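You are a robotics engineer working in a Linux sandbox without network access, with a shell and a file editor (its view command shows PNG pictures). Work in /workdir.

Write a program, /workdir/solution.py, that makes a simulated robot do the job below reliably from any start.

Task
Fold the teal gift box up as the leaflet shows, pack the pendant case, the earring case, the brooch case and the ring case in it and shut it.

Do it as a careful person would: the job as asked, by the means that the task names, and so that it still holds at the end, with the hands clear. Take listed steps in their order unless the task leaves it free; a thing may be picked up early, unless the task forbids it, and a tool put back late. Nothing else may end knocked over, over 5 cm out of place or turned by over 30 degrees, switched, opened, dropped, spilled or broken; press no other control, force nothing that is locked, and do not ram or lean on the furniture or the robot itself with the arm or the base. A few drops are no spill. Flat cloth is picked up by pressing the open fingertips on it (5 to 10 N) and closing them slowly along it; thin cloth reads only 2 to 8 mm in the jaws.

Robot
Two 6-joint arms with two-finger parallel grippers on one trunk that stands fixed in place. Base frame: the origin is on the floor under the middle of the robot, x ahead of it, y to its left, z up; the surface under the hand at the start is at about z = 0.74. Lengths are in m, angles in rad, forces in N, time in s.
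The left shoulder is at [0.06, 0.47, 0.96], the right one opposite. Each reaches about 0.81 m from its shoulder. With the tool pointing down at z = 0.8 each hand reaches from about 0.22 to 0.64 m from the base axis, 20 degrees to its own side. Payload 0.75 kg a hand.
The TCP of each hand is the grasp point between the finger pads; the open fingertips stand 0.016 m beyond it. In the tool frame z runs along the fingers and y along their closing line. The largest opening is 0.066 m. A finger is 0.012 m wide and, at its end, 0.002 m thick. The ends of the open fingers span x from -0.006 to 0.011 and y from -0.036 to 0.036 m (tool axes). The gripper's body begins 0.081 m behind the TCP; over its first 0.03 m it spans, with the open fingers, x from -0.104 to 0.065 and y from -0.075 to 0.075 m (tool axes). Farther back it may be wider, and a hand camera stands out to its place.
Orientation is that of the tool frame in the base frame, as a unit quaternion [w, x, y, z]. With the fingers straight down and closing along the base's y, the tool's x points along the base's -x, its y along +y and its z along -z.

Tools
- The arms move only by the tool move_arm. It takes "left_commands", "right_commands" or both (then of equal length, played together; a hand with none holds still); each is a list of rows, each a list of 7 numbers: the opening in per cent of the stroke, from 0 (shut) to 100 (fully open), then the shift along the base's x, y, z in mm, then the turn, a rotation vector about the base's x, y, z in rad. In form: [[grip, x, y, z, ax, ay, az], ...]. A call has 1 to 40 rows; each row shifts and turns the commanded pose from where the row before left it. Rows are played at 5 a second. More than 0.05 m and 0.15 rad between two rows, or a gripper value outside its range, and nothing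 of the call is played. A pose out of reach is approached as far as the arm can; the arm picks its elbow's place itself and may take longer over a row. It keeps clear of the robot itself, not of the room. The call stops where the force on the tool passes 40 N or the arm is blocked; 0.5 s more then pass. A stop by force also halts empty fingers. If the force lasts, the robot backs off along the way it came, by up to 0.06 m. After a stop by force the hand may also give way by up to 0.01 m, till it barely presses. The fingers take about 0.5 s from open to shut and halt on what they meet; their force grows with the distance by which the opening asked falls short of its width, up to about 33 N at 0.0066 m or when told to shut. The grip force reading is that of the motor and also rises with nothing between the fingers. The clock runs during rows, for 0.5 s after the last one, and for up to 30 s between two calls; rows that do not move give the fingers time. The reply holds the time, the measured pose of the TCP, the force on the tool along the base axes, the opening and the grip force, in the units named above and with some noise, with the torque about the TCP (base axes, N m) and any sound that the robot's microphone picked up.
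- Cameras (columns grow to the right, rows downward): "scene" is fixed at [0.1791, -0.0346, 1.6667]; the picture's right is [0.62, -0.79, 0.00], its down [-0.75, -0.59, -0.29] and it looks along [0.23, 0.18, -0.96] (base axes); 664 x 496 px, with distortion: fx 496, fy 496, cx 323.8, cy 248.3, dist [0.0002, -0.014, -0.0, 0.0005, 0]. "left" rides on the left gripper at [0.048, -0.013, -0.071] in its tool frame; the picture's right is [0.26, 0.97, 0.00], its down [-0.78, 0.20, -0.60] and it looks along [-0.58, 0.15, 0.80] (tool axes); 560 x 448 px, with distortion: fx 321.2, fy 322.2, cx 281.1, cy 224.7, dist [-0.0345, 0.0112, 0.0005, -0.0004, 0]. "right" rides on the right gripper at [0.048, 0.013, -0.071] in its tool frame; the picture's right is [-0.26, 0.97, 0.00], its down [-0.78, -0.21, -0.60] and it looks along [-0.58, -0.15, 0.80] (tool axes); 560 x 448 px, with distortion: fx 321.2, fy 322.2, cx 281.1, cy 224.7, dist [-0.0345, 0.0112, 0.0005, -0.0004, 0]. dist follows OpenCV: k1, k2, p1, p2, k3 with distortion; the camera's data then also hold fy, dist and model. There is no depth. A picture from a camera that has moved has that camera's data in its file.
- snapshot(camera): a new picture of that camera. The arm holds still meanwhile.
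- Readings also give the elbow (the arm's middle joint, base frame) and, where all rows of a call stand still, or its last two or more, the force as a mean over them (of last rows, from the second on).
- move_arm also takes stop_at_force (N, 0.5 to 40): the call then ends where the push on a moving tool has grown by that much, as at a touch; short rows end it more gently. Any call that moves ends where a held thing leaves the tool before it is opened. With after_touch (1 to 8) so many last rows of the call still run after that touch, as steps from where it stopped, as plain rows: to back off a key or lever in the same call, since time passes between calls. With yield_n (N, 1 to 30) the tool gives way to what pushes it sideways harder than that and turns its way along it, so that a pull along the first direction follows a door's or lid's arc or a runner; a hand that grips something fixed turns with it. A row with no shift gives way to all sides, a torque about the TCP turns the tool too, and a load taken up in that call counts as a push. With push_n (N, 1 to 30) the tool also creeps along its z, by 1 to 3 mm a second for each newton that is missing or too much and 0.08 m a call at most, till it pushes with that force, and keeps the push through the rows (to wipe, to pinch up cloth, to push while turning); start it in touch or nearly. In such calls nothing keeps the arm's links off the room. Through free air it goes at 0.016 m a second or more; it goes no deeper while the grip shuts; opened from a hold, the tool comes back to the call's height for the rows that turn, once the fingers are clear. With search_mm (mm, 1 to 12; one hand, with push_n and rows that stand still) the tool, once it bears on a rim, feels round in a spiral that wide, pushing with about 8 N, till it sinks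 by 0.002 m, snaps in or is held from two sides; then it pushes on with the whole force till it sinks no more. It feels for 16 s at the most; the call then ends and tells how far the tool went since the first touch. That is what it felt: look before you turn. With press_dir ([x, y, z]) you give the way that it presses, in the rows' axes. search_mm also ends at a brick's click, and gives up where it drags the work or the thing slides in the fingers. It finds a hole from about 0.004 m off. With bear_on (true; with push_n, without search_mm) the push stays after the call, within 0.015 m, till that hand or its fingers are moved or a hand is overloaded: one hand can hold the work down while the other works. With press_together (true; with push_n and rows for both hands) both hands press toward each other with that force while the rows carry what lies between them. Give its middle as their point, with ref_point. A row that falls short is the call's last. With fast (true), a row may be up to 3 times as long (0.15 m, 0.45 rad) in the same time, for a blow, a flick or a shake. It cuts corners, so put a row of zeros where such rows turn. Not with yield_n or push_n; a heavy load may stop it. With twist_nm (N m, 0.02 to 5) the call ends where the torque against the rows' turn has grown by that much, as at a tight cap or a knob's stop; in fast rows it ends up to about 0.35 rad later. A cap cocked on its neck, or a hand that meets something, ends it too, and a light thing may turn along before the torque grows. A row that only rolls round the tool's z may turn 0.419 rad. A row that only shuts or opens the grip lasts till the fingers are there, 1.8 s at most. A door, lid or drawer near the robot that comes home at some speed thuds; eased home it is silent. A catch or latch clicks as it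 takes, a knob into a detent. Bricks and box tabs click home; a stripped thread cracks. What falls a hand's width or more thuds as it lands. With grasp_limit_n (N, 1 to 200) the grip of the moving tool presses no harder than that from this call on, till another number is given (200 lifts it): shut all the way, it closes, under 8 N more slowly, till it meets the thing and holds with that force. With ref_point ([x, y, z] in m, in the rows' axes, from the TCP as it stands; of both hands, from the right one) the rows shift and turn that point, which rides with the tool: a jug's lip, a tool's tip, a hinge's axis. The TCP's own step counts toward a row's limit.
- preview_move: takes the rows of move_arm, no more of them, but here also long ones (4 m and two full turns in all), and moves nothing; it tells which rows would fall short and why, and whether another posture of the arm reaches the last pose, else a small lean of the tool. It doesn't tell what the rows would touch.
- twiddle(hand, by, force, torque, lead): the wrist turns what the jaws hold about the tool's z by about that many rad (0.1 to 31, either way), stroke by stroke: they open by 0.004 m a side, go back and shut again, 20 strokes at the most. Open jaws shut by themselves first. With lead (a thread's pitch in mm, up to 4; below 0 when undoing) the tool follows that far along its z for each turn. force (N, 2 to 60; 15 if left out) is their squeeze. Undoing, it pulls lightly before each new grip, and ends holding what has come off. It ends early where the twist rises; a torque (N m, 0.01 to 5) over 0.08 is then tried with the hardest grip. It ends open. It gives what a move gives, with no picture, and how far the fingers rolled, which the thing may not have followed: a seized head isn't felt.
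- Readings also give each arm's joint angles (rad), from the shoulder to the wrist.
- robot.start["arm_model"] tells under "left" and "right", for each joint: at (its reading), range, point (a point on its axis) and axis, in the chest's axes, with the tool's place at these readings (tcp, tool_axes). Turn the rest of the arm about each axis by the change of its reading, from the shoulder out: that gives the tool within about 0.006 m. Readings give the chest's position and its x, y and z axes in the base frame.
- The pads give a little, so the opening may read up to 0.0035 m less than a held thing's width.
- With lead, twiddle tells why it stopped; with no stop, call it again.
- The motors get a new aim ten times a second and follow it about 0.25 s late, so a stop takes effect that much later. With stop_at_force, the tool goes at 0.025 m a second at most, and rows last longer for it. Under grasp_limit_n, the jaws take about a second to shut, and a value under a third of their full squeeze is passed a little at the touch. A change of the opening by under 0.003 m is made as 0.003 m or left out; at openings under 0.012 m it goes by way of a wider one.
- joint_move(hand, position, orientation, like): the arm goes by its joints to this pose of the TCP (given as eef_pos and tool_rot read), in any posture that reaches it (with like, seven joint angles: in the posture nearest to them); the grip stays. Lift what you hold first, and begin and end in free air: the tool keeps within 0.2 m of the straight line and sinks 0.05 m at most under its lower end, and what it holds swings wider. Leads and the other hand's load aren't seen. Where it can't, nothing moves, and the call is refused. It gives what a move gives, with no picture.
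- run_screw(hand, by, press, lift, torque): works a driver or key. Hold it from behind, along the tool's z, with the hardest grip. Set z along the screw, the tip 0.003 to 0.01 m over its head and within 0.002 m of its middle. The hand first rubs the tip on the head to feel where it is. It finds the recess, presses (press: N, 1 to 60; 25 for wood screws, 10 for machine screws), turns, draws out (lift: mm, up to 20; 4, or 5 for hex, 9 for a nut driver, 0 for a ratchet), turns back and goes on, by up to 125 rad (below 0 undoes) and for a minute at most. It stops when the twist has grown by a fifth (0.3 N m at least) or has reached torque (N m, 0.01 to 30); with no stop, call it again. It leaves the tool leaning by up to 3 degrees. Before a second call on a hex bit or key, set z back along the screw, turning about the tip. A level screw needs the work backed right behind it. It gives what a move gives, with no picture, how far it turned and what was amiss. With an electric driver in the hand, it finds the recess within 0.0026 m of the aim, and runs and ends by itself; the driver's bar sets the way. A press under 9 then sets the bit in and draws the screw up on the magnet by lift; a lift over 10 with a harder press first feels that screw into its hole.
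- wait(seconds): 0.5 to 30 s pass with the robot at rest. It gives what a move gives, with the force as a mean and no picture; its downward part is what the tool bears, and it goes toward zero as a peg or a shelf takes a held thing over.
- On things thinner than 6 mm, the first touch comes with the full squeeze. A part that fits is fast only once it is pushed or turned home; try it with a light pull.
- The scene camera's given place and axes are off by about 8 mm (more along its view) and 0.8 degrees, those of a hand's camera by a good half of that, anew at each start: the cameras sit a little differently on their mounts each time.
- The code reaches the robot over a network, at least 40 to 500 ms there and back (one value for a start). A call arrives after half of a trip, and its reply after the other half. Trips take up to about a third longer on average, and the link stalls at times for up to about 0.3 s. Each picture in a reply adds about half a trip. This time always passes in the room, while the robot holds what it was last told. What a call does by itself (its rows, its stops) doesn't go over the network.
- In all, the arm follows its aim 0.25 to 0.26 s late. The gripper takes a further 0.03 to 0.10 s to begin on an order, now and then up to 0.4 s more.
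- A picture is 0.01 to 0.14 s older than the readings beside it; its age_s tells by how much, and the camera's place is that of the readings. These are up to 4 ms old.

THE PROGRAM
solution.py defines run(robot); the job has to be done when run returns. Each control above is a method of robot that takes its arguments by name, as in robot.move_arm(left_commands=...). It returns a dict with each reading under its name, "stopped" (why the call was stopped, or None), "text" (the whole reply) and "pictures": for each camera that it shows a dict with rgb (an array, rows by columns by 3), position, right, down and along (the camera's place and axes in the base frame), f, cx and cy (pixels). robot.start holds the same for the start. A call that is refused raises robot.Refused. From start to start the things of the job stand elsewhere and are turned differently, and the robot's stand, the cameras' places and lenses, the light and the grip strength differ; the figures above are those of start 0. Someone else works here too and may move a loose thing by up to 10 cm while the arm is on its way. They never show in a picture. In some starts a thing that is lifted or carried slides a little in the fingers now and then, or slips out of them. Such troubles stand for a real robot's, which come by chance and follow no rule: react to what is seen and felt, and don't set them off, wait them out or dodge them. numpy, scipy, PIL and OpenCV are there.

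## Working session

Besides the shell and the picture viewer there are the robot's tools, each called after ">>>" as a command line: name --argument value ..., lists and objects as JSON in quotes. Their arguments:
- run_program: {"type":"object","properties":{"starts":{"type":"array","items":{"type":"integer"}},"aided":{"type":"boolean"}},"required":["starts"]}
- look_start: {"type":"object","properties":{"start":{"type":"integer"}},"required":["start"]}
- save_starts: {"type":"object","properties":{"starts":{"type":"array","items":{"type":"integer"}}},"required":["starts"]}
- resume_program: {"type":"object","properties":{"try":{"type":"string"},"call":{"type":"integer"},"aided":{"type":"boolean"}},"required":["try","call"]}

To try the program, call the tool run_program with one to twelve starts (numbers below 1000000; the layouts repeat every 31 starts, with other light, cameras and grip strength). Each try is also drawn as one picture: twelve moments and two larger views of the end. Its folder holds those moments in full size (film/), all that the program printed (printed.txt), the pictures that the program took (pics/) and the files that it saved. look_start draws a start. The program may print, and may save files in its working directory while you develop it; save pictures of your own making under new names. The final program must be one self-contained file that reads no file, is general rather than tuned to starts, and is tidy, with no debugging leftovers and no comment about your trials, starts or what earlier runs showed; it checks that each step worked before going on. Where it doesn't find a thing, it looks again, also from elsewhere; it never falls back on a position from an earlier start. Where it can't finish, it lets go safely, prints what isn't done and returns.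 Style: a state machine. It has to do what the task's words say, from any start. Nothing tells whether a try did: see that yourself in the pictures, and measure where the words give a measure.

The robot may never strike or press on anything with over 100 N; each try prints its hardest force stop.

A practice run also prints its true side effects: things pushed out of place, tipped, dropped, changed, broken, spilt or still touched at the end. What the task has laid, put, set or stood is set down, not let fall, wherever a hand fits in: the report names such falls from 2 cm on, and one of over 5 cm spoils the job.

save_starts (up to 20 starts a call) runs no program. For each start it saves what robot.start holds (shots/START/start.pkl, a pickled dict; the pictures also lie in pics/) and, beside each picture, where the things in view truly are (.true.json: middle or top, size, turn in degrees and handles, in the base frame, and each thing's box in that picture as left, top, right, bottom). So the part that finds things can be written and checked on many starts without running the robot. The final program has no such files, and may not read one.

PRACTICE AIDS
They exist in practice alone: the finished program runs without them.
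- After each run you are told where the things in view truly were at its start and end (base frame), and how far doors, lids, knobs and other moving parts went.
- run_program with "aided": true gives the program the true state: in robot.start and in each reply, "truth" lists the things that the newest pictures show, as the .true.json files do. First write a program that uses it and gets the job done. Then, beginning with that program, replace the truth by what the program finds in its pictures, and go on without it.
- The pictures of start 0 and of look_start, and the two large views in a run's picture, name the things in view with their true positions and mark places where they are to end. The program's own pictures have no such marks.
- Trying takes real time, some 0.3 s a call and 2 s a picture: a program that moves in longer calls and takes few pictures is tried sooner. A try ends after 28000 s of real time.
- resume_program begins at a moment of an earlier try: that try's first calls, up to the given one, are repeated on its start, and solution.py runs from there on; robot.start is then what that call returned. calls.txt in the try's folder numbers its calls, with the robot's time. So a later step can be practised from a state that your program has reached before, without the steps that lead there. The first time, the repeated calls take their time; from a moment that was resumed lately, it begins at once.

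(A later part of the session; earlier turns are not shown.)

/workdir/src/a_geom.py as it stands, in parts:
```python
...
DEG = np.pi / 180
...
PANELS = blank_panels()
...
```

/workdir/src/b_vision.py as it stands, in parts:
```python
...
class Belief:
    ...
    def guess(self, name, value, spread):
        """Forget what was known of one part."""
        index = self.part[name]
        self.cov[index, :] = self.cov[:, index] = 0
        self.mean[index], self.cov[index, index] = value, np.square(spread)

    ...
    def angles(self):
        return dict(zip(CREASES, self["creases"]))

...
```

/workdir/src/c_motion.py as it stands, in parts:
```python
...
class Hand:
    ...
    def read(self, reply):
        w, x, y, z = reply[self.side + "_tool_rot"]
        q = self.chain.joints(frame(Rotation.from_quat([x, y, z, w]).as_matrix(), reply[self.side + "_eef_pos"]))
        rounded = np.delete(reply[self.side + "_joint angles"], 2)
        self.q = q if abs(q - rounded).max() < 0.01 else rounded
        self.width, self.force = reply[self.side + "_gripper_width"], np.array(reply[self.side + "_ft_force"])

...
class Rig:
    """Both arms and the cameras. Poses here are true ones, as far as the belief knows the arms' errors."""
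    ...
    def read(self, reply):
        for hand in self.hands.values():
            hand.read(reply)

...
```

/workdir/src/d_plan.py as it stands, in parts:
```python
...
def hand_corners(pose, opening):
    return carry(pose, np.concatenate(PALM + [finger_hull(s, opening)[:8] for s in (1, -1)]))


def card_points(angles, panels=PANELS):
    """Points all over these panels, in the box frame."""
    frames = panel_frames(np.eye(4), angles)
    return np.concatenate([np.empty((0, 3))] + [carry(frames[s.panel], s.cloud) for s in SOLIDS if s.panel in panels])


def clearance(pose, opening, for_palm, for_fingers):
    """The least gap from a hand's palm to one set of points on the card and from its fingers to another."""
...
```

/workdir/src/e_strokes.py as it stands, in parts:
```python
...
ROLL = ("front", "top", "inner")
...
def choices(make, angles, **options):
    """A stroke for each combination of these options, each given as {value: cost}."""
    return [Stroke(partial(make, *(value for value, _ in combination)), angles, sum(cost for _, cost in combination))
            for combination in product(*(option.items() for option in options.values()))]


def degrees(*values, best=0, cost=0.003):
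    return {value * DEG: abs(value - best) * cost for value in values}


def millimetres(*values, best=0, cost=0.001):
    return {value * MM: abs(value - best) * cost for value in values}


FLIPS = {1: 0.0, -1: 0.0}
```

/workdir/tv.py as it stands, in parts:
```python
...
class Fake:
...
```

```bash
cd /workdir; cat src/e_strokes.py src/f_acts.py
```

```text
# ---------------------------------------------------------------- strokes
# A fold frame is a crease's own: x out along the unfolded panel, y toward its inner face, z along the hinge.
# A hand in it leans outward by `lean` and along the hinge by `pitch`; `flip` turns it half round.

LENGTH = {"side": 40.1 * MM, "wing": 32.2 * MM, "flap": 31.5 * MM, "inner": 39.4 * MM, "front": 41.6 * MM}
ROLL = ("front", "top", "inner")
SQUARE = np.pi / 2
FORK = 0.03                                # the opening at which one finger works alone
OUTER, INNER = 1, -1


def length_of(crease):
    return LENGTH[crease.split()[-1]]


def fold_frame(crease, angles):
    panel = PANELS[crease]
    own = frame(np.c_[np.cross(EZ, panel.axis), EZ, panel.axis], panel.pivot)
    return panel_frames(np.eye(4), angles)[panel.parent] @ own


def radial(angle):
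    return np.array([np.cos(angle), np.sin(angle), 0.0])


def edge_at(length, angle, u):
    """Where the back of a panel ends, in its fold frame."""
    return length * radial(angle) + CARD / 2 * radial(angle - SQUARE) + u * EZ


def fork(point, opening, finger, lean, pitch, flip):
    """A pose that closes across the hinge, with the outer or the inner fingertip at a point."""
    across = np.array([np.cos(lean), -np.sin(lean), 0])
    along = -np.cos(pitch) * np.array([np.sin(lean), np.cos(lean), 0]) - np.sin(pitch) * EZ
    pose = tool_pose(point, along, flip * across, TIP + flip * finger * opening / 2 * EY)
    return shifted(pose, 5 * MM * abs(pose[1, 0]) * EY)


def behind(hinge, angle, length, overlap, u, opening, finger, lean, pitch, flip):
    """A pose in which one finger touches the back of a panel, reaching this far over its edge."""
    way = max(angle, SQUARE)
    point = hinge + edge_at(length, angle, u) - overlap * radial(way)
    pose = fork((point[0], max(point[1], 0.0), point[2]), opening, finger, lean, pitch, flip)
    spots, out = carry(pose, finger_points(flip * finger, opening)) - hinge, radial(way - SQUARE)
    past_edge = (length - spots @ radial(angle)) / max(out @ radial(angle), 1e-6)
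    past_back = (spots @ radial(angle + SQUARE) + CARD / 2) / max(-out @ radial(angle + SQUARE), 1e-6)
    return shifted(pose, np.minimum(past_edge, past_back).max() * out)


def coming_to(keys, aside, height=0.025):
    """The keys, after two more that come down beside the first and then close in on it."""
    first = keys[0]._replace(pose=shifted(keys[0].pose, aside), push=NO_PUSH)
    return [first._replace(pose=shifted(first.pose, height * EZ)), first] + keys


def lift_keys(crease, u, pitch, flip, angles, end=50 * DEG, force=20.0):
    """One finger stands on the blank, the other takes a flat panel by its edge; tilting the hand raises the edge."""
    length, base = length_of(crease), fold_frame(crease, angles)
    stand = np.array([-min(0.02, STROKE - length - 5 * MM), CARD / 2, u])

    def key(angle, spare=0.0, height=0.0, push=0.0):
        reach = edge_at(length, angle, u) + 0.5 * MM * radial(angle + SQUARE) - stand
        width = min(np.linalg.norm(reach) + spare, STROKE)
        pose = fork(stand + height * EY, width, INNER, -np.arctan2(reach[1], reach[0]), pitch, flip)
        return Key(base @ pose, width, -push * EZ, {**angles, crease: angle})

    return ([key(0, 4.5 * MM, 30 * MM), key(0, 4.5 * MM, 6 * MM), key(0, 4.5 * MM), key(0, 4.5 * MM, push=force),
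             key(0, push=force)] + [key(angle, push=force) for angle in np.linspace(0, end, 7)[1:]]
            + [key(end, STROKE, push=0.7 * force), key(end, STROKE), key(end, STROKE, 30 * MM)])


def sweep_keys(crease, end, u, lean, pitch, flip, angles):
    """The outer finger gets behind a raised edge and carries the panel round to the end angle."""
    length, start, base, keys = length_of(crease), angles[crease], fold_frame(crease, angles), []
    for angle in np.linspace(start, end, int((end - start) / (11 * DEG)) + 2):
        pose = behind(np.zeros(3), angle, length, 0.27 * length, u, FORK, OUTER, lean, pitch, flip)
        push = 5 * min(1, (angle - start) / (15 * DEG)) * radial(max(angle, 50 * DEG) + SQUARE)
        keys.append(Key(base @ pose, FORK, base[:3, :3] @ push, {**angles, crease: angle}))
    return coming_to(keys, 8 * MM * base[:3, 0])


def ear_keys(ear, pitch, flip, angles, end=160 * DEG):
    """The fingers take an ear by its faces from above, and turn it about its hinge."""
    base = fold_frame(ear, angles)
    up = np.sign(base[2, 2]) * EZ
    height = carry(inverse(base), PANELS[PANELS[ear].parent].pivot) * EZ + 23 * MM * up

    def key(angle, over=0.0):
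        along = -np.cos(pitch) * up - np.sin(pitch) * radial(angle)
        pose = tool_pose(0.032 * radial(angle) + height + over * up, along, flip * radial(angle + SQUARE))
        return Key(base @ pose, 0.026, angles={**angles, ear: angle})

    return [key(angles[ear], 0.035)] + [key(angle) for angle in np.linspace(angles[ear], end, 13)]


def roll_keys(u, lean, pitch, flip, angles):
    """The inner finger raises the front, carries its top over and folds the inner wall down against the outer finger."""
    base, keys = fold_frame("front", angles), []
    start = np.array([angles[name] for name in ROLL])
    raised = np.maximum((SQUARE, *(start[1:] + 4 * DEG)), start)
    over = np.array([SQUARE, SQUARE, min(start[2] + 14 * DEG, 40 * DEG)])
    down = np.full(3, SQUARE)
    for a, b, force in ((start, raised, 4.0), (raised, over, 7.0), (over, down, 9.0)):
        for share in np.linspace(0, 1, 8)[bool(keys):]:
            state = {**angles, **dict(zip(ROLL, a + share * (b - a)))}
            hinge = (inverse(base) @ fold_frame("inner", state))[:3, 3] * (1, 1, 0)
            angle, tilt = sum(state[name] for name in ROLL), lean * (1 - share * (b is down))
            width = 0.046 * (np.clip(2 * share - 0.8, 0, 1) if a is start else 1)
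            push = force * radial(max(angle, 50 * DEG) + SQUARE)
            if b is down:
                width = (CARD / 2 - (hinge + edge_at(0.028, angle, 0))[0]) / np.cos(tilt)
                push = -10 * EY
            pose = behind(hinge, angle, LENGTH["inner"], 0.011, u, width, INNER, tilt, pitch, flip)
            keys.append(Key(base @ pose, width, base[:3, :3] @ push * bool(keys), state))
    return coming_to(keys, 8 * MM * base[:3, 0])


def wall_keys(wall, u, pitch, flip, angles):
    """The fingers come down over a standing wall, to take it by its faces."""
    base, angle = fold_frame(wall, angles), angles[wall]
    middle = 3.4 * MM * (wall == "front") * radial(angle + SQUARE) + u * EZ
    return [Key(base @ fork(middle + (length_of(wall) + over) * radial(angle), 0.0, OUTER, SQUARE - angle, pitch, flip),
                FORK, angles=angles) for over in (0.02, -0.02)]


def choices(make, angles, **options):
    """A stroke for each combination of these options, each given as {value: cost}."""
    return [Stroke(partial(make, *(value for value, _ in combination)), angles, sum(cost for _, cost in combination))
            for combination in product(*(option.items() for option in options.values()))]


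def degrees(*values, best=0, cost=0.003):
    return {value * DEG: abs(value - best) * cost for value in values}


def millimetres(*values, best=0, cost=0.001):
    return {value * MM: abs(value - best) * cost for value in values}


FLIPS = {1: 0.0, -1: 0.0}


# ---------------------------------------------------------------- looking at the box

SIGHT = {"left": unit([-0.72, 0.15, 0.68]), "right": unit([-0.72, -0.15, 0.68])}    # clear of the fingers, tool axes
LENS = np.array([0.048, 0.0, -0.071])


def view_poses(rig, side, target, distances, leans=(0, 25, 45)):
    """(pose, joints) from which this hand's camera sees a point, with room all round the hand."""
    chain, found = rig.hands[side].chain, []
    card = carry(rig.belief.box(), card_points(rig.belief.angles()))
    home = np.arctan2(*(chain.shoulder - target)[1::-1])
    for distance, lean, veer, spin in product(distances, leans, (0, -60, 60), range(0, 360, 60)):
        if lean or not veer:
            rot = (turn((home + veer * DEG) * EZ) @ turn(lean * DEG * EY) @ turn(spin * DEG * EZ) @ turn(40 * DEG * EY)
                   @ DOWN)
            pose = frame(rot, target - rot @ (LENS + distance * SIGHT[side]))
            q = chain.joints(pose)
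            corners = hand_corners(pose, STROKE)
            if (chain.room(q) > 0.15 and corners[:, 2].min() > TABLE_Z + 0.06 and rig.room.hand_fits(corners - 0.02 * EX)
                    and clearance(pose, STROKE, card, card) > 0.015):
                found.append((pose, q))
    return found


def parking(side):
    sign = 1 if side == "left" else -1
    return frame(turn(-sign * 0.3 * EZ) @ DOWN, (0.32, sign * 0.42, TABLE_Z + 0.17))


def park(rig, *sides):
    tracks = {side: rig.route(side, parking(side)) for side in sides if gap(rig.aim(side), parking(side))[0] > 0.01}
    if tracks:
        rig.play(tracks)


def make_way(rig, side, *poses):
    """Park the other hand if it is near any of these poses or the way there."""
    other, path = OTHER[side], [rig.aim(side), *poses]
    spots = [between(a, b, share) for a, b in zip(path, path[1:]) for share in (0.33, 0.67, 1)]
    swept = np.concatenate([hand_balls(shifted(spot, z * EZ), STROKE) for spot in spots for z in (0, 0.08)])
    if balls_apart(swept, hand_balls(rig.aim(other), STROKE)) < 0.04:
        park(rig, other)


def look(rig, camera, creases=()):
    """Take a picture and bring the box's estimate up to date. Returns the edge counts, or None if it is not seen."""
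    belief, picture = rig.belief, rig.picture(camera)
    counts = belief.try_fit(picture)
    for reach in ((0.025, 15 * DEG), (0.125, 45 * DEG)):
        if counts is None:
            mean, cov = belief.mean.copy(), belief.cov.copy()
            belief.search([picture], reach, creases)
            counts = belief.try_fit(picture)
            if counts is None:
                belief.mean, belief.cov = mean, cov
    rig.latest = picture
    return counts


def survey(rig, side, count):
    """Look at the blank from postures as unlike as can be, which shows the arm's own errors."""
    views = view_poses(rig, side, rig.belief.box()[:3, 3], (0.22, 0.30))
    taken = [rig.hands[side].q]
    chosen = []
    for _ in range(min(count, len(views))):
        pose, q = max(views, key=lambda view: min(np.linalg.norm((view[1] - q) * (2, 2, 2, 1, 1.5, 0.6)) for q in taken))
        taken.append(q)
        chosen.append((pose, q))
    while chosen:
        pose, _ = chosen.pop(int(np.argmin([abs(q - rig.hands[side].q).max() for _, q in chosen])))
        make_way(rig, side, pose)
        rig.travel(side, pose, STROKE, height=0.11)
        look(rig, side)
        yield


# ---------------------------------------------------------------- folding

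def set_after(angle):
    """The angle that a crease springs back to after it was bent this far."""
    return max(0.0, 0.6 * (angle - 14 * DEG))


def on_box(rig, keys):
    box = rig.belief.box()
    return [Key(box @ key.pose, key.opening, box[:3, :3] @ key.push) for key in keys]


def follow(rig, side, keys, speed=0.05, **options):
    return rig.move(side, *on_box(rig, keys), speed=speed, **options)


def reach_for(rig, side, key):
    """Bring a hand to the first key of a stroke, and take a look from there."""
    pose = rig.belief.box() @ key.pose
    rig.travel(side, pose, key.opening)
    look(rig, side)


def press(rig, side, hold, force):
    """Put the shut fingers on the blank and bear down on it."""
    pose = rig.belief.box() @ hold.poses[0]
    make_way(rig, side, pose)
    rig.travel(side, shifted(pose, 10 * MM * EZ), 0.0, approach=-0.03 * EZ)
    rig.move(side, pose, Key(pose, 0.0, -force * EZ), speed=0.03)
    rig.belief.loosen("place", [3 * MM, 3 * MM, 0.01])


def unpress(rig, side):
    rig.move(side, rig.aim(side), shifted(rig.aim(side), 0.06 * EZ))
    rig.belief.loosen("place", [2 * MM, 2 * MM, 0.01])


def standing_walls(angles):
    walls = [name for name in ("left side", "right side") if 60 * DEG < angles[name] < 110 * DEG]
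    return walls + ["front"] if angles["inner"] > 75 * DEG else walls


def haul(rig, way):
    """Slide the box through these places: by a standing wall if it has one, else under the pressing fingers."""
    belief = rig.belief
    while way:
        angles, boxes = belief.angles(), placed([belief["place"], *way])
        walls = standing_walls(angles)
        grips = [grip for wall in walls
                 for grip in choices(partial(wall_keys, wall), angles, u=millimetres(0, -30, 30),
                                     pitch=degrees(0, -25, 25, -45, 45), flip=FLIPS) if grip.is_clear([wall, *ROLL])]
        grips = grips or holds_on([(0.0, np.array([0, y, CARD])) for y in (0, -0.045, 0.045)], [angles])
        options = []
        for grip, side in product(grips, SIDES):
            ease, chain = grip.ease(rig, side, boxes), rig.hands[side].chain
            steady = np.r_[True, abs(np.diff(chain.joints(boxes @ grip.poses[-1]), axis=0)).max(axis=1) < 1]
            span = np.cumprod(np.isfinite(ease) & steady).sum()
            options.append((span, ease[:span].min(initial=1), side, grip))
        span, _, side, grip = max(options, key=lambda option: option[:2])
        if span < 2:
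            raise Trouble("no hand can slide the box")
        make_way(rig, side, *(boxes[:span] @ grip.poses[-1]))
        if walls:
            reach_for(rig, side, grip.keys[0])
            keys = grip.make(belief.angles())
            follow(rig, side, keys)
            rig.grip(side, 0.0, grasp_limit_n=15)
            rig.move(side, *[shifted(box @ keys[-1].pose, MM * EZ) for box in boxes[1:span]], speed=0.06)
            rig.grip(side, FORK, grasp_limit_n=200)
            belief.guess("place", way[span - 2], [4 * MM, 4 * MM, 0.04])
            follow(rig, side, keys[:1], 0.1)
        else:
            press(rig, side, grip, 6.0)
            rig.move(side, *[Key(box @ grip.poses[0], 0.0, -6 * EZ) for box in boxes[1:span]], speed=0.05)
            belief.guess("place", way[span - 2], [8 * MM, 8 * MM, 0.06])
            unpress(rig, side)
        look(rig, side)
        way = way[span - 1:]
```

```bash
cd /workdir; cat ex.py dev.py e10.py dry.py tv.py L mk.sh
```

```text
def bp(rig, x, y, z): return carry(rig.belief.box(), np.array([x, y, z]) * MM)
def bv(rig, *v): return rig.belief.box()[:3, :3] @ np.array(v, float)
def tot(r): return '%d/%d' % tuple(np.sum(list(r.values()), 0)) if r else 'FAIL'
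def shot(rig, cam, tag):
    p = rig.picture(cam); cv2.imwrite('s_%s.png' % tag, p.rgb[..., ::-1].clip(0, 255).astype(np.uint8)); return p
def sync(rig):
    for k in SHORT:
        t = rig.robot.truth.get('teal gift box ' + k)
        if t: rig.belief.guess(MINE.get(k, k), t['now'] * DEG, 3 * DEG)
def bstate(rig):
    B = rig.belief
    return 'box %.0f %.0f y%.1f ' % tuple(B['place'] * (1000, 1000, 1 / DEG)) + ' '.join('%s %.0f~%.0f' % (v, B.angle(MINE.get(k, k)) / DEG, B.spread(MINE.get(k, k))[0] / DEG) for k, v in SHORT.items() if abs(B.angle(MINE.get(k, k))) > 2 * DEG)
_look = look
def look(rig, camera, *a, **k):
    r = _look(rig, camera, *a, **k); overlay(rig, rig.latest, 'o%03d' % rig.robot.n)
    say('%3d  look' % rig.robot.n, camera[0], tot(r), bstate(rig), '|', tstate(rig)); return r
def begin(rig):
    B = rig.belief; R = rig.robot
    P = {c: rig.picture(c, R.start) for c in R.start['pictures']}
    pl, sc = find_blank(B, P.values()); B.guess('place', pl, [0.02, 0.02, 0.06])
    say([B.fit_tips(P[h]) for h in ('left', 'right')], [tot(B.try_fit(P[c])) for c in ('left', 'scene', 'right')])
    for s in ('left', 'right'): rig.anchor(s)
    for s in ('right', 'left'):
        for _ in survey(rig, s, 5): pass
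def both(rig, P, keys, speed, N=20, **o):
    t = rig.track(P.side, on_box(rig, keys), speed); hs = OTHER[P.side]; h = rig.hands[hs]
    return rig.play({P.side: t, hs: [(h.goal, 0.0, -N * EZ - 0.6 * r[2] * (1, 1, 0)) for r in t]}, **o)
def seeroom(rig):
    park(rig, 'left', 'right'); look(rig, 'scene'); rig.room.tray = np.array(rig.robot.truth['order tray']['centre'][:2]); rig.room.see(rig.belief, rig.latest)
def arrange(rig, strokes, touched, spots=()):
    t = time.process_time()
    P = plan(rig, strokes, touched, spots, may_turn=bool(standing_walls(rig.belief.angles())))
    say('plan %.1fs' % (time.process_time() - t), P and (P.side, [float(np.round(a, 3)) for a in P.stroke.make.args[-4:] if not isinstance(a, str)], P.hold and P.hold.poses[0][:3, 3] * 1000, len(P.way), P.way and P.way[-1] * (1000, 1000, 1 / DEG)))
    haul(rig, P.way); return P
def spots_at(xs, ys): return [(0.0, np.array([x, y, 3]) * MM) for x in xs for y in ys]
def lift1(rig, c, us=(0, -35, 35), F=12):
    B = rig.belief; A = B.angles()
    P = arrange(rig, choices(partial(lift_keys, c), A, u=millimetres(*us, best=us[0]), pitch=degrees(0, -15, 15, -30, 30, cost=0.01), flip=FLIPS), [n for n in PANELS if abs(A.get(n, 0)) < 5 * DEG])
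    K = P.stroke.make(B.angles()); s = P.side
    make_way(rig, s, B.box() @ K[0].pose); reach_for(rig, s, K[0])
    follow(rig, s, K[1:5], 0.025)
    rig.grip(s, 0.0, grasp_limit_n=F); st(rig, s, 'shut')
    follow(rig, s, [k._replace(opening=0.0) for k in K[5:11]], 0.025); st(rig, s, 'up')
    rig.hands[s].opening = rig.hands[s].width
    follow(rig, s, K[11:], 0.04, grasp_limit_n=200)
    B.loosen("place", [6 * MM, 6 * MM, 0.03]); B.guess(c, set_after(50 * DEG), 8 * DEG); look(rig, s, [c])
def sweep(rig, c, spots, end=172 * DEG, us=(0, -30, 30), touched=(), N=15):
    B = rig.belief; A = B.angles()
    P = arrange(rig, choices(partial(sweep_keys, c, end), A, u=millimetres(*us, best=us[0]), lean=degrees(10, 20, 35, best=25), pitch=degrees(0, -15, 15, -30, 30), flip=FLIPS), [c, *touched], spots)
    s = P.side; press(rig, OTHER[s], P.hold, N); st(rig, OTHER[s], 'hold')
    reach_for(rig, s, P.stroke.keys[0]); K = P.stroke.make(B.angles()); n = len(K)
    for part in (K[1:6], K[6:n - 5], K[n - 5:n - 2], K[n - 2:]):
        both(rig, P, part, 0.03, N); st(rig, s, 'to %.0f' % (part[-1].angles[c] / DEG))
    back = [k._replace(push=NO_PUSH) for k in K[:1:-1] if k.angles[c] > set_after(end) - 20 * DEG]
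    both(rig, P, back, 0.08, N); st(rig, s, 'back')
    rig.move(s, shifted(rig.aim(s), 0.05 * EZ)); B.guess(c, set_after(end), 8 * DEG); B.loosen('place', [2 * MM, 2 * MM, 0.01]); look(rig, s, [c])
    unpress(rig, OTHER[s])
def fold_ear(rig, c, spots, F=12):
    B = rig.belief; A = B.angles()
    P = arrange(rig, choices(partial(ear_keys, c), A, pitch=degrees(0, -15, 15), flip=FLIPS), [c, PANELS[c].parent], spots)
    s = P.side; press(rig, OTHER[s], P.hold, 10)
    reach_for(rig, s, P.stroke.keys[0]); K = P.stroke.make(B.angles())
    follow(rig, s, K[:2]); rig.grip(s, 0.0, grasp_limit_n=F); st(rig, s, 'pinch')
    for part in (K[2:6], K[6:11], K[11:]):
        follow(rig, s, [k._replace(opening=0.0) for k in part], 0.06); st(rig, s, 'to %.0f' % (part[-1].angles[c] / DEG))
    back = [k._replace(opening=0.0) for k in K[::-1] if k.angles[c] > 80 * DEG]
    follow(rig, s, back, 0.08); rig.grip(s, 0.02, grasp_limit_n=200); st(rig, s, 'back')
    rig.move(s, shifted(rig.aim(s), 0.04 * EZ)); B.guess(c, 80 * DEG, 8 * DEG); B.loosen(PANELS[c].parent, 3 * DEG); B.loosen('place', [3 * MM, 3 * MM, 0.02]); sync(rig); look(rig, s, [c]); sync(rig)
    unpress(rig, OTHER[s])
RN = ('fr', 'top', 'in', 'Ls', 'Rs', 'LF', 'RF')
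def roll(rig, N=18):
    B = rig.belief; A = B.angles()
    P = arrange(rig, choices(roll_keys, A, u=millimetres(0), lean=degrees(15, 25, 35, best=30), pitch=degrees(0, -15, 15, cost=0.008), flip=FLIPS), ROLL, spots_at((0, -40, 40), (0, 30)))
    s = P.side; press(rig, OTHER[s], P.hold, N)
    reach_for(rig, s, P.stroke.keys[0]); sync(rig); K = P.stroke.make(B.angles()); n = len(K)
    for part in (K[1:5], K[5:8], K[8:10], K[10:14], K[14:17], K[17:19], K[19:21], K[21:]):
        both(rig, P, part, 0.04, N); st(rig, s, 'to %s' % [round(part[-1].angles[c] / DEG) for c in ROLL], names=RN)
        if part[-1] is K[16]: shot(rig, s, 'over'); shot(rig, 'scene', 'over_s')
    rig.grip(s, 0.0); st(rig, s, 'pinch', names=RN); shot(rig, s, 'pinch')
    rig.move(s, Key(rig.aim(s), 0.0)); rig.grip(s, 0.03); st(rig, s, 'open', names=RN)
    rig.move(s, shifted(rig.aim(s), 0.05 * EZ)); B.loosen('place', [3 * MM, 3 * MM, 0.02]); sync(rig); look(rig, s)
    unpress(rig, OTHER[s])


# ======================================================= dev harness
import pickle, os, time
np.set_printoptions(precision=1, suppress=True, linewidth=220)
def say(*a):
    open('log.txt', 'a').write(' '.join(str(x) for x in a) + '\n')
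SHORT = {'left side': 'Ls', 'right side': 'Rs', 'left front ear': 'LF', 'right front ear': 'RF', 'left back ear': 'LB', 'right back ear': 'RB',
         'front wall': 'fr', 'wall top': 'top', 'inner wall': 'in', 'back wall': 'bk', 'lid': 'lid', 'left lid wing': 'Lw', 'right lid wing': 'Rw', 'lid flap': 'flap'}
MINE = {'front wall': 'front', 'wall top': 'top', 'inner wall': 'inner', 'back wall': 'back', 'lid flap': 'flap', 'left lid wing': 'left wing', 'right lid wing': 'right wing'}
class Recorder:
    def __init__(s, robot):
        s.r = robot; s.start = robot.start; s.Refused = robot.Refused; s.n = 0; s.calls = []; s.truth = {}; s.fresh = set(); s.note(robot.start); s.last = robot.start
    def note(s, r):
        if r.get('truth'):
            t = r['truth']; t = t['things'] if isinstance(t, dict) else t
            s.fresh = {x['name'] for x in t}
            for x in t: s.truth[x['name']] = x
    def __getattr__(s, name):
        f = getattr(s.r, name)
        def call(**kw):
            s.n += 1
            r = f(**kw); s.note(r)
            if 'clock' in r: s.last = r
            ex = [l for l in r['text'].split('\n') if not l.startswith(('stops so far', 'clock', 'left_', 'right_', 'chest', 'left joints', 'right joints'))]
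            if name != 'snapshot' and (r.get('stopped') or ex): say('   !', s.n, name, r.get('stopped') or '', ex)
            s.calls.append((s.n, name, kw, {k: v for k, v in r.items() if k not in ('pictures', 'text')}))
            return r
        return call
def tstate(rig, names=None):
    R = rig.robot; o = []
    b = R.truth.get('teal gift box')
    if b: o.append('box %.0f %.0f %.0f y%.0f t%s%s' % (*np.array(b['centre']) * 1000, b['yaw'], b['tilt'], '' if 'teal gift box' in R.fresh else '?'))
    for k, v in SHORT.items():
        t = R.truth.get('teal gift box ' + k)
        if t and (abs(t['now']) > 0.4 if names is None else v in names): o.append('%s %.0f%s' % (v, t['now'], '' if 'teal gift box ' + k in R.fresh else '?'))
    return ' '.join(o)
def st(rig, side, tag='', at=None, names=None):
    h = rig.hands[side]; inv = inverse(rig.belief.box()); at = TIP if at is None else at
    p = carry(inv @ rig.pose(side), at) * 1000; a = carry(inv @ rig.aim(side), at) * 1000
    say('%3d %s %s tip' % (rig.robot.n, tag, side[0]), p, 'miss', p - a, 'F', inv[:3, :3] @ h.force, 'w %.1f' % (h.width * 1000), 'g', rig.robot.last[side + '_gripper_force'], '|', tstate(rig, names))
def overlay(rig, p, name, scale=1):
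    B = rig.belief
    im = np.ascontiguousarray(p.rgb[..., ::-1].clip(0, 255).astype(np.uint8)); im = cv2.resize(im, None, fx=scale, fy=scale, interpolation=cv2.INTER_CUBIC)
    px, ac, _, _ = B.box_edges(p, B.hidden_by_robot(p, B.camera(p), 7))
    if len(px):
        off, ok = p.falling_edges(p.teal, px, ac, np.full(len(px), 2.5), 4)
        for u, o, k in zip(px, off, ok): cv2.circle(im, tuple(np.round(((u + 0.5) * scale - 0.5) * 16).astype(int)), 12, (0, 255, 255) if k and abs(o) < 1.3 else (0, 0, 255), -1, shift=4)
    cv2.imwrite(name + '.png', im)
def checkpoint(rig, name, extra=None):
    B = rig.belief
    pickle.dump(dict(n=rig.robot.n, mean=B.mean, cov=B.cov, hands={s: {k: v for k, v in vars(h).items() if k != 'chain'} for s, h in rig.hands.items()}, truth=rig.robot.truth, room=vars(rig.room), extra=extra), open('ck_%s.pkl' % name, 'wb'))
    say('== checkpoint', name, 'call', rig.robot.n)
def restore(rig, path):
    c = pickle.load(open(path, 'rb')); rig.robot.n = c['n']; rig.belief.mean, rig.belief.cov = c['mean'], c['cov']
    for s, h in rig.hands.items(): vars(h).update(c['hands'][s])
    rig.robot.truth = {**c['truth'], **rig.robot.truth}
    vars(rig.room).update(c.get('room', {}))
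    return c['extra']
def run(robot):
    import traceback
    rig = Rig(Recorder(robot))
    try: test(rig)
    except Exception: say(traceback.format_exc()); print(traceback.format_exc()[-600:])
    pickle.dump(rig.robot.calls, open('calls.pkl', 'wb'))
def test(rig):
    restore(rig, '/workdir/runs/029_start14/ck_right_back_ear.pkl'); sync(rig)
    lift1(rig, 'inner', us=(0,)); sync(rig); checkpoint(rig, 'lifted')
    roll(rig); checkpoint(rig, 'rolled')
    park(rig, 'left', 'right'); look(rig, 'scene')
# dry run of solution.py: the arms follow perfectly, pictures teach nothing
import sys, os, lib, numpy as np, pickle
i = int(sys.argv[1]) if len(sys.argv) > 1 else 14
S = lib.start(i); TR = lib.truth(i)
G = {}; exec(compile(open('/workdir/solution.py').read(), 'solution.py', 'exec'), G)
os.makedirs('/tmp/dry', exist_ok=True); os.chdir('/tmp/dry'); open('log.txt', 'w')
RIG = []
class Robot:
    Refused = RuntimeError; start = S; rows = 0
    def reply(s, **k):
        r = dict(S); r.update(stopped=None, text='clock', clock=0)
        if not RIG: return r
        for side, h in RIG[-1].hands.items():
            q = h.goal if h.goal is not None else h.q; P = h.chain.pose(q); x, y, z, w = G['Rotation'].from_matrix(P[:3, :3]).as_quat()
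            r[side + '_eef_pos'] = P[:3, 3]; r[side + '_tool_rot'] = [w, x, y, z]; r[side + '_joint angles'] = np.insert(q, 2, 0); r[side + '_gripper_width'] = max(h.opening, 0.003)
        return r
    def move_arm(s, **k):
        for c in ('left_commands', 'right_commands'):
            for row in k.get(c, []):
                if np.linalg.norm(row[1:4]) > 50 or np.linalg.norm(row[4:]) > 0.15 or not np.isfinite(row).all(): raise RuntimeError('row too long %s' % row)
        s.rows += max(len(k.get(c, [])) for c in ('left_commands', 'right_commands')); return s.reply()
    def __getattr__(s, n): return lambda **k: s.reply()
init = G['Rig'].__init__
def init2(s, r): init(s, r); RIG.append(s)
G['Rig'].__init__ = init2
def look(rig, camera, *a, **k): rig.latest = rig.picture(camera); return {'floor': (100, 100)}
G['_look'] = look; G['overlay'] = lambda *a, **k: None
r = Robot(); G['run'](r); print(open('log.txt').read()[-int(sys.argv[2]) if len(sys.argv) > 2 else -1500:]); print('rows', r.rows)
import pickle, time, json, glob
for f in sorted(glob.glob('/workdir/src/[a-z]_*.py')): exec(compile(open(f).read(),f,'exec'))
np.set_printoptions(precision=2,suppress=True,linewidth=200)
def readq(B,r):
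    J={}
    for h in ('left','right'):
        w,x,y,z=r[h+'_tool_rot']; J[h]=B.chains[h].joints(frame(Rotation.from_quat([x,y,z,w]).as_matrix(),r[h+'_eef_pos']))
    return J,{h:r[h+'_gripper_width'] for h in J}
class Fake:
    def __init__(s,i=0):
        import lib; s.start=lib.start(i)
def fakerig(x,y,yaw):
    rig=Rig(Fake()); rig.belief.guess('place',(x,y,yaw*DEG),0.001); return rig

def roomrig(i, **ang):
    import lib
    rig=Rig(Fake(i)); T=lib.truth(i); B=rig.belief
    P={c:rig.picture(c,rig.robot.start) for c in ('scene','left','right')}
    pl,sc=find_blank(B,P.values()); B.guess('place',pl,[0.02,0.02,0.06]); B.try_fit(P['scene'])
    rig.room.tray=np.mean([v['centre'][:2] for k,v in T.items() if k.endswith('case')] or [(0.42,-0.2)],axis=0)
    for c in ('left','right','scene'): rig.room.see(B,P[c])
    B.mean[:B.part['left camera'][0]]=0
    for k,v in ang.items(): B.guess(k.replace('_',' '),v*DEG,0.01)
    return rig
def spots_at(xs, ys): return [(0.0, np.array([x, y, 3]) * MM) for x in xs for y in ys]
def show(P): return P and (P.side, [float(np.round(a, 3)) for a in P.stroke.make.args[-4:] if not isinstance(a, str)], P.hold and P.hold.poses[0][:3, 3] * 1000, len(P.way), P.way and P.way[-1] * (1000, 1000, 1 / DEG))
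#!/bin/bash
d=$(ls -d /workdir/runs/*/ | tail -1); echo $d; cat $d/log.txt | sed 's/ look \(.\) \([0-9/FAIL]*\) box \([^ ]* [^ ]* [^ ]*\).*|/ look \1 \2 \3 |/' | cut -c1-${1:-200}
#!/bin/bash
cd /workdir; cat src/[a-z]_*.py dev.py "$@" > solution.py; python3 -m py_compile solution.py
```

```bash
cd /workdir; cat src/b_vision.py
```

```text
# ---------------------------------------------------------------- pictures

class Picture:
    """A picture with the lens distortion taken out, and the arm's joints when it was taken."""

    def __init__(self, camera, data, joints, openings):
        self.camera, self.joints, self.openings = camera, joints, openings
        self.focal = np.array([data["f"], data.get("fy", data["f"])])
        self.centre = np.array([data["cx"], data["cy"]])
        axes = Rotation.from_matrix(np.array([data["right"], data["down"], data["along"]], float).T)
        self.given = frame(axes.as_matrix(), data["position"])
        lens = np.array([[self.focal[0], 0, self.centre[0]], [0, self.focal[1], self.centre[1]], [0, 0, 1]])
        self.height, self.width = data["rgb"].shape[:2]
        maps = cv2.initUndistortRectifyMap(lens, np.array(data.get("dist", np.zeros(5)), float), None, lens,
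                                           (self.width, self.height), cv2.CV_32FC1)
        rgb = cv2.remap(np.asarray(data["rgb"], np.float32), *maps, cv2.INTER_LINEAR, borderMode=cv2.BORDER_REPLICATE)
        self.rgb = cv2.GaussianBlur(rgb, (0, 0), 0.7)
        red, green, blue = np.moveaxis(self.rgb, 2, 0)
        self.teal = green - 1.1 * red - np.maximum(0, blue - 1.15 * green)
        self.is_teal = (green > 1.45 * red + 4) & (green > 0.78 * blue) & (blue > 0.6 * green)

    def pixels(self, pose, points):
        """Where points fall in the picture from this camera pose, and their depths."""
        local = carry(inverse(pose), points)
        return local[:, :2] / np.maximum(local[:, 2:], 1e-3) * self.focal + self.centre, local[:, 2]

    def rays(self, pose, pixels):
        """Directions through pixels, scaled to a depth of one."""
        return np.c_[(pixels - self.centre) / self.focal, np.ones(len(pixels))] @ pose[:3, :3].T

    def inside(self, pixels, margin=3):
        return ((pixels > margin) & (pixels < (self.width - 1 - margin, self.height - 1 - margin))).all(axis=1)

    def at(self, image, pixels):
        index = np.clip(np.round(pixels), 0, (self.width - 1, self.height - 1)).astype(int)
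        return image[index[..., 1], index[..., 0]]

    def slopes(self, pose, points, across):
        """How far each point's pixel moves along `across` per metre that the point moves."""
        local = carry(inverse(pose), points)
        weighed = across * self.focal / local[:, 2:]
        return np.c_[weighed, -(weighed * local[:, :2]).sum(axis=1) / local[:, 2]] @ pose[:3, :3].T

    def falling_edges(self, image, pixels, across, reach, least):
        """Where the image falls most steeply along `across`, near each pixel, and if it does at all."""
        steps = np.arange(-np.ceil(reach.max()) - 1.5, np.ceil(reach.max()) + 1.6, 0.5)
        spots = pixels[:, None] + steps[None, :, None] * across[:, None]
        profile = map_coordinates(image, [spots[..., 1], spots[..., 0]], order=1, mode="nearest")
        fall, steps = profile[:, :-4] - profile[:, 4:], steps[2:-2]
        peak = (fall[:, 1:-1] >= fall[:, :-2]) & (fall[:, 1:-1] > fall[:, 2:])
        off = abs(steps[1:-1]) / reach[:, None]
        merit = np.where(peak & (off <= 1), np.sqrt(np.maximum(fall[:, 1:-1], 0)) * (1 - 0.6 * off), 0)
        best, row = merit.argmax(axis=1) + 1, np.arange(len(pixels))
        before, top, after = fall[row, best - 1], fall[row, best], fall[row, best + 1]
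        offset = steps[best] + 0.25 * np.clip((before - after) / np.minimum(before - 2 * top + after, -1e-3), -1, 1)
        return offset, (merit.max(axis=1) > 0) & (top > least)


# ---------------------------------------------------------------- what is believed of the world

class Belief:
    """A joint estimate of the arms' and cameras' errors and of the box's place and creases."""

    MOUNT = np.array([0.003, 0.003, 0.007] + [0.006] * 3)
    SCENE = np.array([0.01] * 3 + [0.015] * 3)
    COARSE = 6                                 # pixels to one cell of a silhouette
    JITTER = np.array([0.0002] * 3 + [0.001] * 3)
    # Lines on a fingertip's outline: a point, a direction, a length and the way into the finger.
    TIP_LINES = [((1.0, -0.05, 16.0), (1, 0.006, 0), 6, (0, 0.7, -0.7)),
                 ((-1.48, 0.0, 14.0), (-0.346, 0.092, -1), 14, (0.7, 0.7, 0)),
                 ((9.26, 2.24, 14.0), (0.21, 0.41, -1), 14, (-0.7, -0.7, 0))]

    def __init__(self):
        self.chains = {side: Chain(side) for side in ("left", "right")}
        blocks = [("left", Chain.ERRORS), ("right", Chain.ERRORS), ("left camera", self.MOUNT),
                  ("right camera", self.MOUNT), ("scene camera", self.SCENE), ("jitter", self.JITTER),
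                  ("place", [0.02, 0.02, 0.1]), ("lift", [1e-4, 3e-4, 3e-4]), ("creases", [1e-3] * len(CREASES))]
        ends = np.cumsum([len(spread) for _, spread in blocks])
        self.part = {name: np.arange(end - len(spread), end) for (name, spread), end in zip(blocks, ends)}
        self.part.update({name: self.part["creases"][i:i + 1] for i, name in enumerate(CREASES)})
        self.mean = np.zeros(ends[-1])
        self.cov = np.diag(np.concatenate([spread for _, spread in blocks]) ** 2)

    def __getitem__(self, name):
        return self.mean[self.part[name]]

    def angle(self, name):
        return float(self[name][0])

    def spread(self, name):
        return np.sqrt(np.diag(self.cov)[self.part[name]])

    def guess(self, name, value, spread):
        """Forget what was known of one part."""
        index = self.part[name]
        self.cov[index, :] = self.cov[:, index] = 0
        self.mean[index], self.cov[index, index] = value, np.square(spread)

    def loosen(self, name, spread):
        self.cov[self.part[name], self.part[name]] += np.square(spread)

    def box(self):
        (x, y, yaw), (z, pitch, roll) = self["place"], self["lift"]
        return frame(turn([pitch, roll, 0]) @ turn(yaw * EZ), (x, y, TABLE_Z + z))

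    def angles(self):
        return dict(zip(CREASES, self["creases"]))

    def frames(self):
        return panel_frames(self.box(), self.angles())

    def tool(self, side, q):
        return self.chains[side].pose(q, self[side])

    def camera(self, picture):
        pose, side = picture.given, picture.camera
        error, jitter = self[side + " camera"], self["jitter"]
        if side != "scene":
            q = picture.joints[side]
            pose = self.tool(side, q) @ inverse(self.chains[side].pose(q)) @ pose
        return pose @ frame(turn(error[3:] + jitter[3:]), error[:3] + jitter[:3])

    def _twists(self, pose_of, names):
        """How a pose moves with each of these parts: rows of (shift at the origin, turn)."""
        twists, base = np.zeros((len(self.mean), 6)), inverse(pose_of())
        for i in np.concatenate([self.part[name] for name in names]):
            self.mean[i] += 1e-6
            step = (pose_of() @ base - np.eye(4)) / 1e-6
            self.mean[i] -= 1e-6
            twists[i] = (*step[:3, 3], step[2, 1], step[0, 2], step[1, 0])
        return twists

    def hidden_by_robot(self, picture, pose, margin):
        """The pixels that the hands, the arms and the platform may cover."""
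        mask, hulls = np.zeros((picture.height, picture.width), np.uint8), [PLATFORM]
        for side, q in picture.joints.items():
            tool, _, points = self.chains[side].links(q, self[side])
            hulls += [carry(tool, finger_hull(s, picture.openings[side])) for s in (1, -1)]
            if side != picture.camera:
                cube = block(-35, 35, -35, 35, -35, 35)
                hulls += [carry(tool, part) for part in PALM]
                hulls += [np.r_[points[i] + cube, points[i + 1] + cube] for i in (1, 2)]
        for hull in hulls:
            dense = hull[:, None, None] + np.linspace(0, 1, 9)[:, None] * (hull - hull[:, None])[:, :, None]
            pixels, depth = picture.pixels(pose, dense.reshape(-1, 3))
            pixels = pixels[(depth > 0.012) & (abs(pixels) < 9000).all(axis=1)]
            if len(pixels) > 2:
                cv2.fillConvexPoly(mask, cv2.convexHull(pixels.astype(np.int32)), 1)
        return cv2.dilate(mask, np.ones((2 * margin + 1,) * 2, np.uint8)) > 0

    def box_edges(self, picture, hidden):
        """The borders of teal that should show in a picture, and how they move with the estimate."""
        pose, frames = self.camera(picture), self.frames()
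        points = np.concatenate([carry(frames[s.panel], s.points) for s in SOLIDS])
        tangents = np.concatenate([s.tangents @ frames[s.panel][:3, :3].T for s in SOLIDS])
        owners = np.concatenate([[s.panel] * len(s.points) for s in SOLIDS])
        pixels, depth = picture.pixels(pose, points)
        keep = np.flatnonzero((depth > 0.02) & picture.inside(pixels) & ~picture.at(hidden, pixels))
        points, owners, pixels, depth = points[keep], owners[keep], pixels[keep], depth[keep]
        along = picture.pixels(pose, points + MM * tangents[keep])[0] - pixels + 1e-9
        across = unit(along[:, ::-1] * (1, -1))
        (near, behind), (far, ahead) = (cast(frames, pose[:3, 3], picture.rays(pose, pixels + s * across))
                                        for s in (-0.3, 0.3))
        nearest = np.minimum(near, far)
        keep = (behind != ahead) & (abs(nearest - depth) < 2.5 * MM)
        across[ahead] *= -1
        points, owners, pixels, across = points[keep], owners[keep], pixels[keep], across[keep]
        slopes = picture.slopes(pose, points, across)
        screws = np.c_[slopes, np.cross(points, slopes)]
        moving = ["jitter", picture.camera + " camera"] + [picture.camera] * (picture.camera != "scene")
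        twists = self._twists(self.box, ["place", "lift"]) - self._twists(lambda: self.camera(picture), moving)
        jacobian = screws @ twists.T
        for name in CREASES:
            hinge = frames[name]
            axis, pivot = hinge[:3, :3] @ PANELS[name].axis, carry(hinge, PANELS[name].pivot)
            borne = np.isin(owners, [other for other in CREASES if name in hinged_on(other)])
            jacobian[:, self.part[name][0]] = borne * (screws @ np.r_[np.cross(pivot, axis), axis])
        return pixels, across, jacobian, owners

    def tip_edges(self, picture):
        """The outline of the camera's own fingertips, in the form that box_edges gives."""
        side, pose = picture.camera, self.camera(picture)
        tool = self.tool(side, picture.joints[side])
        rows = []
        for s in (1, -1):
            flip, root = np.array([1, s, 1]), s * picture.openings[side] / 2 * EY
            for start, way, length, inward in self.TIP_LINES:
                for step in np.linspace(0, length, 8):
                    point = root + (start + step * unit(way)) * flip * MM
                    rows.append([point, point + unit(way) * flip * MM, point + np.array(inward) * flip * MM])
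        points = carry(tool, rows)
        pixels, ahead, within = (picture.pixels(pose, points[:, i])[0] for i in range(3))
        across = unit((ahead - pixels)[:, ::-1] * (1, -1))
        across *= np.sign(((within - pixels) * across).sum(axis=1))[:, None]
        slopes = picture.slopes(pose, points[:, 0], across)
        twists = self._twists(lambda: self.camera(picture), [side + " camera"])
        return pixels, across, -np.c_[slopes, np.cross(points[:, 0], slopes)] @ twists.T, np.full(len(pixels), "tips")

    def _fit(self, picture, image, edges, least, noise, rounds):
        """Pull the estimate onto the picture's edges. Returns owner and miss, in px, of each edge point."""
        prior, known = self.mean.copy(), np.linalg.inv(self.cov)
        doubt, information = self.cov, known
        for i in range(rounds):
            pixels, across, jacobian, owners = edges()
            if len(pixels) < 8:
                self.mean = prior
                return owners, np.full(len(owners), np.inf)
            sway = np.sqrt(np.einsum("ij,jk,ik->i", jacobian, self.cov, jacobian)) * 0.6 ** i
            sway = np.maximum(sway, np.sqrt(np.einsum("ij,jk,ik->i", jacobian, doubt, jacobian)))
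            reach = np.clip(2.5 * sway + 2, 2.5, 35)
            offset, found = picture.falling_edges(image, pixels, across, reach, least)
            step = np.zeros(len(prior))
            for softness in (0.6, 0.4, 0.25, 0.2):
                miss = (offset - jacobian @ step) / np.maximum(softness * reach, 0.6)
                weight = found / (1 + miss ** 2) ** 1.5 / (noise * np.maximum(1, reach / 6)) ** 2
                information = known + jacobian.T @ (jacobian * weight[:, None])
                step = np.linalg.solve(information, jacobian.T @ (weight * offset) + known @ (prior - self.mean))
            self.mean = self.mean + step
            doubt = np.linalg.inv(information)
        self.cov = (doubt + doubt.T) / 2
        return owners, np.where(found, abs(offset - jacobian @ step), np.inf)

    def fit_tips(self, picture):
        """Learn from the fingertips how the hand's camera sits. Returns the share of them found."""
        self.guess("jitter", 0, self.JITTER)
        light = picture.rgb.max(axis=2)
        finger = np.percentile(light[picture.height // 2:], 20)
        light = 40 * np.log(np.minimum(light, 2.5 * finger + 25) + 10)
        _, miss = self._fit(picture, light, lambda: self.tip_edges(picture), 4, 1.0, 8)
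        return np.mean(miss < 1.2)

    def fit_box(self, picture, rounds=8):
        """Learn from the box's edges. Returns for each panel how many edge points fit and were due."""
        self.guess("jitter", 0, self.JITTER)
        hidden = self.hidden_by_robot(picture, self.camera(picture), 7)
        level = np.median(picture.teal[picture.is_teal]) if picture.is_teal.any() else 30
        owners, miss = self._fit(picture, picture.teal, lambda: self.box_edges(picture, hidden), 0.12 * level, 0.9,
                                 rounds)
        return {name: (int((miss[owners == name] < 1.3).sum()), int((owners == name).sum())) for name in PANELS}

    def outline_score(self, looks, place, angles):
        """How well the blank's silhouette covers the teal of some pictures and nothing else."""
        frames = panel_frames(placed(place), angles)
        corners = np.concatenate([carry(frames[s.panel], s.vertices[len(s.corners):]) for s in SOLIDS])
        score = 0.0
        for picture, pose, evidence in looks:
            pixels = np.clip(picture.pixels(pose, corners)[0], -4000, 4000) * (16 / self.COARSE) - 7
            mask = np.zeros(evidence.shape, np.uint8)
            for polygon in np.split(pixels.astype(np.int32), OUTLINE_ENDS):
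                cv2.fillConvexPoly(mask, polygon, 1, shift=4)
            score += cv2.mean(evidence, mask)[0] * cv2.countNonZero(mask)
        return score

    def search(self, pictures, reach, creases=()):
        """Find a box that is too far from the estimate for its edges to be told apart."""
        looks = []
        for picture in pictures:
            pose = self.camera(picture)
            evidence = np.where(picture.is_teal, 1.0, -1.0) * ~self.hidden_by_robot(picture, pose, 4)
            looks.append((picture, pose, cv2.resize(evidence, None, fx=1 / self.COARSE, fy=1 / self.COARSE,
                                                    interpolation=cv2.INTER_AREA)))

        def score(state):
            return self.outline_score(looks, state[:3], {**self.angles(), **dict(zip(creases, state[3:]))})

        now = np.r_[self["place"], [self.angle(name) for name in creases]]
        steps = np.r_[0.025, 0.025, 15 * DEG, [20 * DEG] * len(creases)]
        counts = np.round(np.array([reach[0], reach[0], reach[1]]) / steps[:3]).astype(int)
        grid = [now + steps * np.r_[cell, np.zeros(len(creases))] for cell in product(*(range(-n, n + 1) for n in counts))]
        ends = []
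        for state in sorted(grid, key=score)[-3:]:
            best = score(state)
            for size in (1, 0.5, 0.25, 0.12):
                for _ in range(8):
                    value, trial = max(((score(state + move), tuple(state + move))
                                        for move in np.r_[np.diag(steps), -np.diag(steps)] * size))
                    if value <= best:
                        break
                    best, state = value, np.array(trial)
            ends.append((best, tuple(state)))
        state = max(ends)[1]
        self.guess("place", state[:3], [0.006, 0.006, 0.04])
        for name, angle in zip(creases, state[3:]):
            self.guess(name, angle, 6 * DEG)

    def try_fit(self, picture, least=0.7):
        """Fit the box's edges, but learn nothing from a picture that does not agree. Returns the counts or None."""
        mean, cov = self.mean.copy(), self.cov.copy()
        counts = self.fit_box(picture)
        good, due = np.sum(list(counts.values()), axis=0)
        if good >= max(25, least * due):
            return counts
        self.mean, self.cov = mean, cov
        return None

    def touched(self, side, q, point, height):
        """Learn that a point of the tool frame was at this height."""
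        twists = self._twists(lambda: self.tool(side, q), [side])
        spot = carry(self.tool(side, q), point)
        row = twists @ np.r_[EZ, np.cross(spot, EZ)]
        gain = self.cov @ row / (row @ self.cov @ row + (0.4 * MM) ** 2)
        self.mean = self.mean + gain * (height - spot[2])
        self.cov = self.cov - np.outer(gain, row @ self.cov)


def find_blank(belief, pictures):
    """The flat blank's place (x, y, yaw) from the teal in some pictures, and how well it fits (0 to 1)."""
    cell = 5 * MM
    xs, ys = np.meshgrid(np.arange(-0.1, 0.95, cell), np.arange(-0.5, 0.8, cell))
    ground = np.c_[xs.ravel(), ys.ravel(), np.full(xs.size, TABLE_Z + CARD)]
    votes, looks = np.zeros(xs.size), np.zeros(xs.size)
    for picture in pictures:
        pose = belief.camera(picture)
        pixels, depth = picture.pixels(pose, ground)
        teal = picture.at(picture.is_teal, pixels)
        dark = picture.at(picture.rgb.max(axis=2), pixels) < 0.45 * np.percentile(picture.rgb.max(axis=2), 75)
        seen = (depth > 0.05) & picture.inside(pixels) & (teal | ~dark)
        seen &= ~picture.at(belief.hidden_by_robot(picture, pose, 4), pixels)
        votes += seen * np.where(teal, 1.0, -1.0)
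        looks += seen
    evidence = (votes / np.maximum(looks, 1)).reshape(xs.shape).astype(np.float32)
    half, best = 58, (-np.inf, None)
    for yaw in np.arange(0, 360, 3) * DEG:
        shape = np.zeros((2 * half + 1,) * 2, np.uint8)
        for solid in SOLIDS:
            corners = solid.corners @ turn(yaw * EZ)[:2, :2].T / cell + half
            cv2.fillConvexPoly(shape, np.round(corners * 16).astype(np.int32), 1, shift=4)
        template = 2.0 * shape - cv2.dilate(shape, np.ones((5, 5), np.uint8))
        match = cv2.matchTemplate(evidence, template.astype(np.float32), cv2.TM_CCORR) / abs(template).sum()
        row, column = np.unravel_index(match.argmax(), match.shape)
        if match[row, column] > best[0]:
            best = match[row, column], np.array([xs[0, column + half], ys[row + half, 0], wrap(yaw)])
    return best[1], best[0]
```

```bash
cd /workdir; cat > t12.py <<'E'
exec(open('tv.py').read())
c=pickle.load(open('runs/029_start14/ck_right_back_ear.pkl','rb'))
rig=Rig(Fake(14)); B=rig.belief; B.mean,B.cov=c['mean'],c['cov']; vars(rig.room).update(c['room'])
for k,v in dict(front=2,top=12,inner=12).items(): B.guess(k,v*DEG,0.01)
A=B.angles(); print({k:round(v/DEG) for k,v in A.items()})
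S=choices(roll_keys, A, u=millimetres(0), lean=degrees(15, 25, 35, best=30), pitch=degrees(0, -15, 15, cost=0.008), flip=FLIPS)
rest=[n for n in PANELS if n not in ROLL]
for s in S:
    print(np.round(s.make.args,2), [ (round(1000*hand_corners(k.pose,0.0)[:32,2].min()), round(1000*clearance(k.pose,k.opening,card_points(k.angles),card_points(k.angles,rest)))) for k in s.keys])
E
python3 t12.py
```

```text
{'front': 2, 'top': 12, 'inner': 12, 'back': 0, 'lid': 0, 'flap': 0, 'right side': 77, 'right front ear': 80, 'right back ear': 81, 'right wing': 0, 'left side': 80, 'left front ear': 82, 'left back ear': 81, 'left wing': 0}
[0.   0.26 0.   1.  ] [(102, 18), (111, 18), (137, 18), (120, 18), (99, 18), (91, 13), (91, 10)]
[ 0.    0.26  0.   -1.  ] [(102, 18), (111, 18), (137, 18), (120, 18), (99, 18), (91, 13), (91, 10)]
[ 0.    0.26 -0.26  1.  ] [(86, 18), (96, 18), (122, 18), (104, 18), (83, 18), (74, 12), (74, 9)]
[ 0.    0.26 -0.26 -1.  ] [(90, 18), (100, 18), (126, 18), (108, 18), (87, 18), (79, 12), (79, 9)]
[0.   0.26 0.26 1.  ] [(90, 18), (100, 18), (126, 18), (108, 18), (87, 18), (79, 11), (79, 10)]
[ 0.    0.26  0.26 -1.  ] [(86, 18), (96, 18), (122, 18), (104, 18), (83, 18), (74, 11), (74, 9)]
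[0.   0.44 0.   1.  ] [(84, 18), (93, 18), (116, 18), (98, 18), (77, 16), (85, 10), (91, 10)]
[ 0.    0.44  0.   -1.  ] [(84, 18), (93, 18), (116, 18), (98, 18), (77, 16), (85, 10), (91, 10)]
[ 0.    0.44 -0.26  1.  ] [(76, 18), (85, 18), (108, 18), (90, 18), (69, 15), (68, 9), (74, 9)]
[ 0.    0.44 -0.26 -1.  ] [(73, 18), (83, 18), (105, 18), (87, 18), (66, 15), (73, 9), (79, 9)]
[0.   0.44 0.26 1.  ] [(73, 18), (83, 18), (105, 18), (87, 18), (66, 14), (73, 9), (79, 10)]
[ 0.    0.44  0.26 -1.  ] [(76, 18), (85, 18), (108, 18), (90, 18), (69, 14), (68, 9), (74, 9)]
[0.   0.61 0.   1.  ] [(65, 18), (74, 18), (93, 18), (75, 18), (54, 8), (73, 7), (91, 10)]
[ 0.    0.61  0.   -1.  ] [(65, 18), (74, 18), (93, 18), (75, 18), (54, 8), (73, 7), (91, 10)]
[ 0.    0.61 -0.26  1.  ] [(57, 18), (67, 18), (86, 18), (68, 18), (47, 7), (63, 6), (74, 9)]
[ 0.    0.61 -0.26 -1.  ] [(55, 18), (64, 18), (84, 18), (66, 18), (44, 7), (62, 6), (79, 9)]
[0.   0.61 0.26 1.  ] [(55, 18), (64, 18), (84, 18), (66, 18), (44, 8), (62, 7), (79, 10)]
[ 0.    0.61  0.26 -1.  ] [(57, 18), (67, 18), (86, 18), (68, 18), (47, 8), (63, 7), (74, 9)]
```

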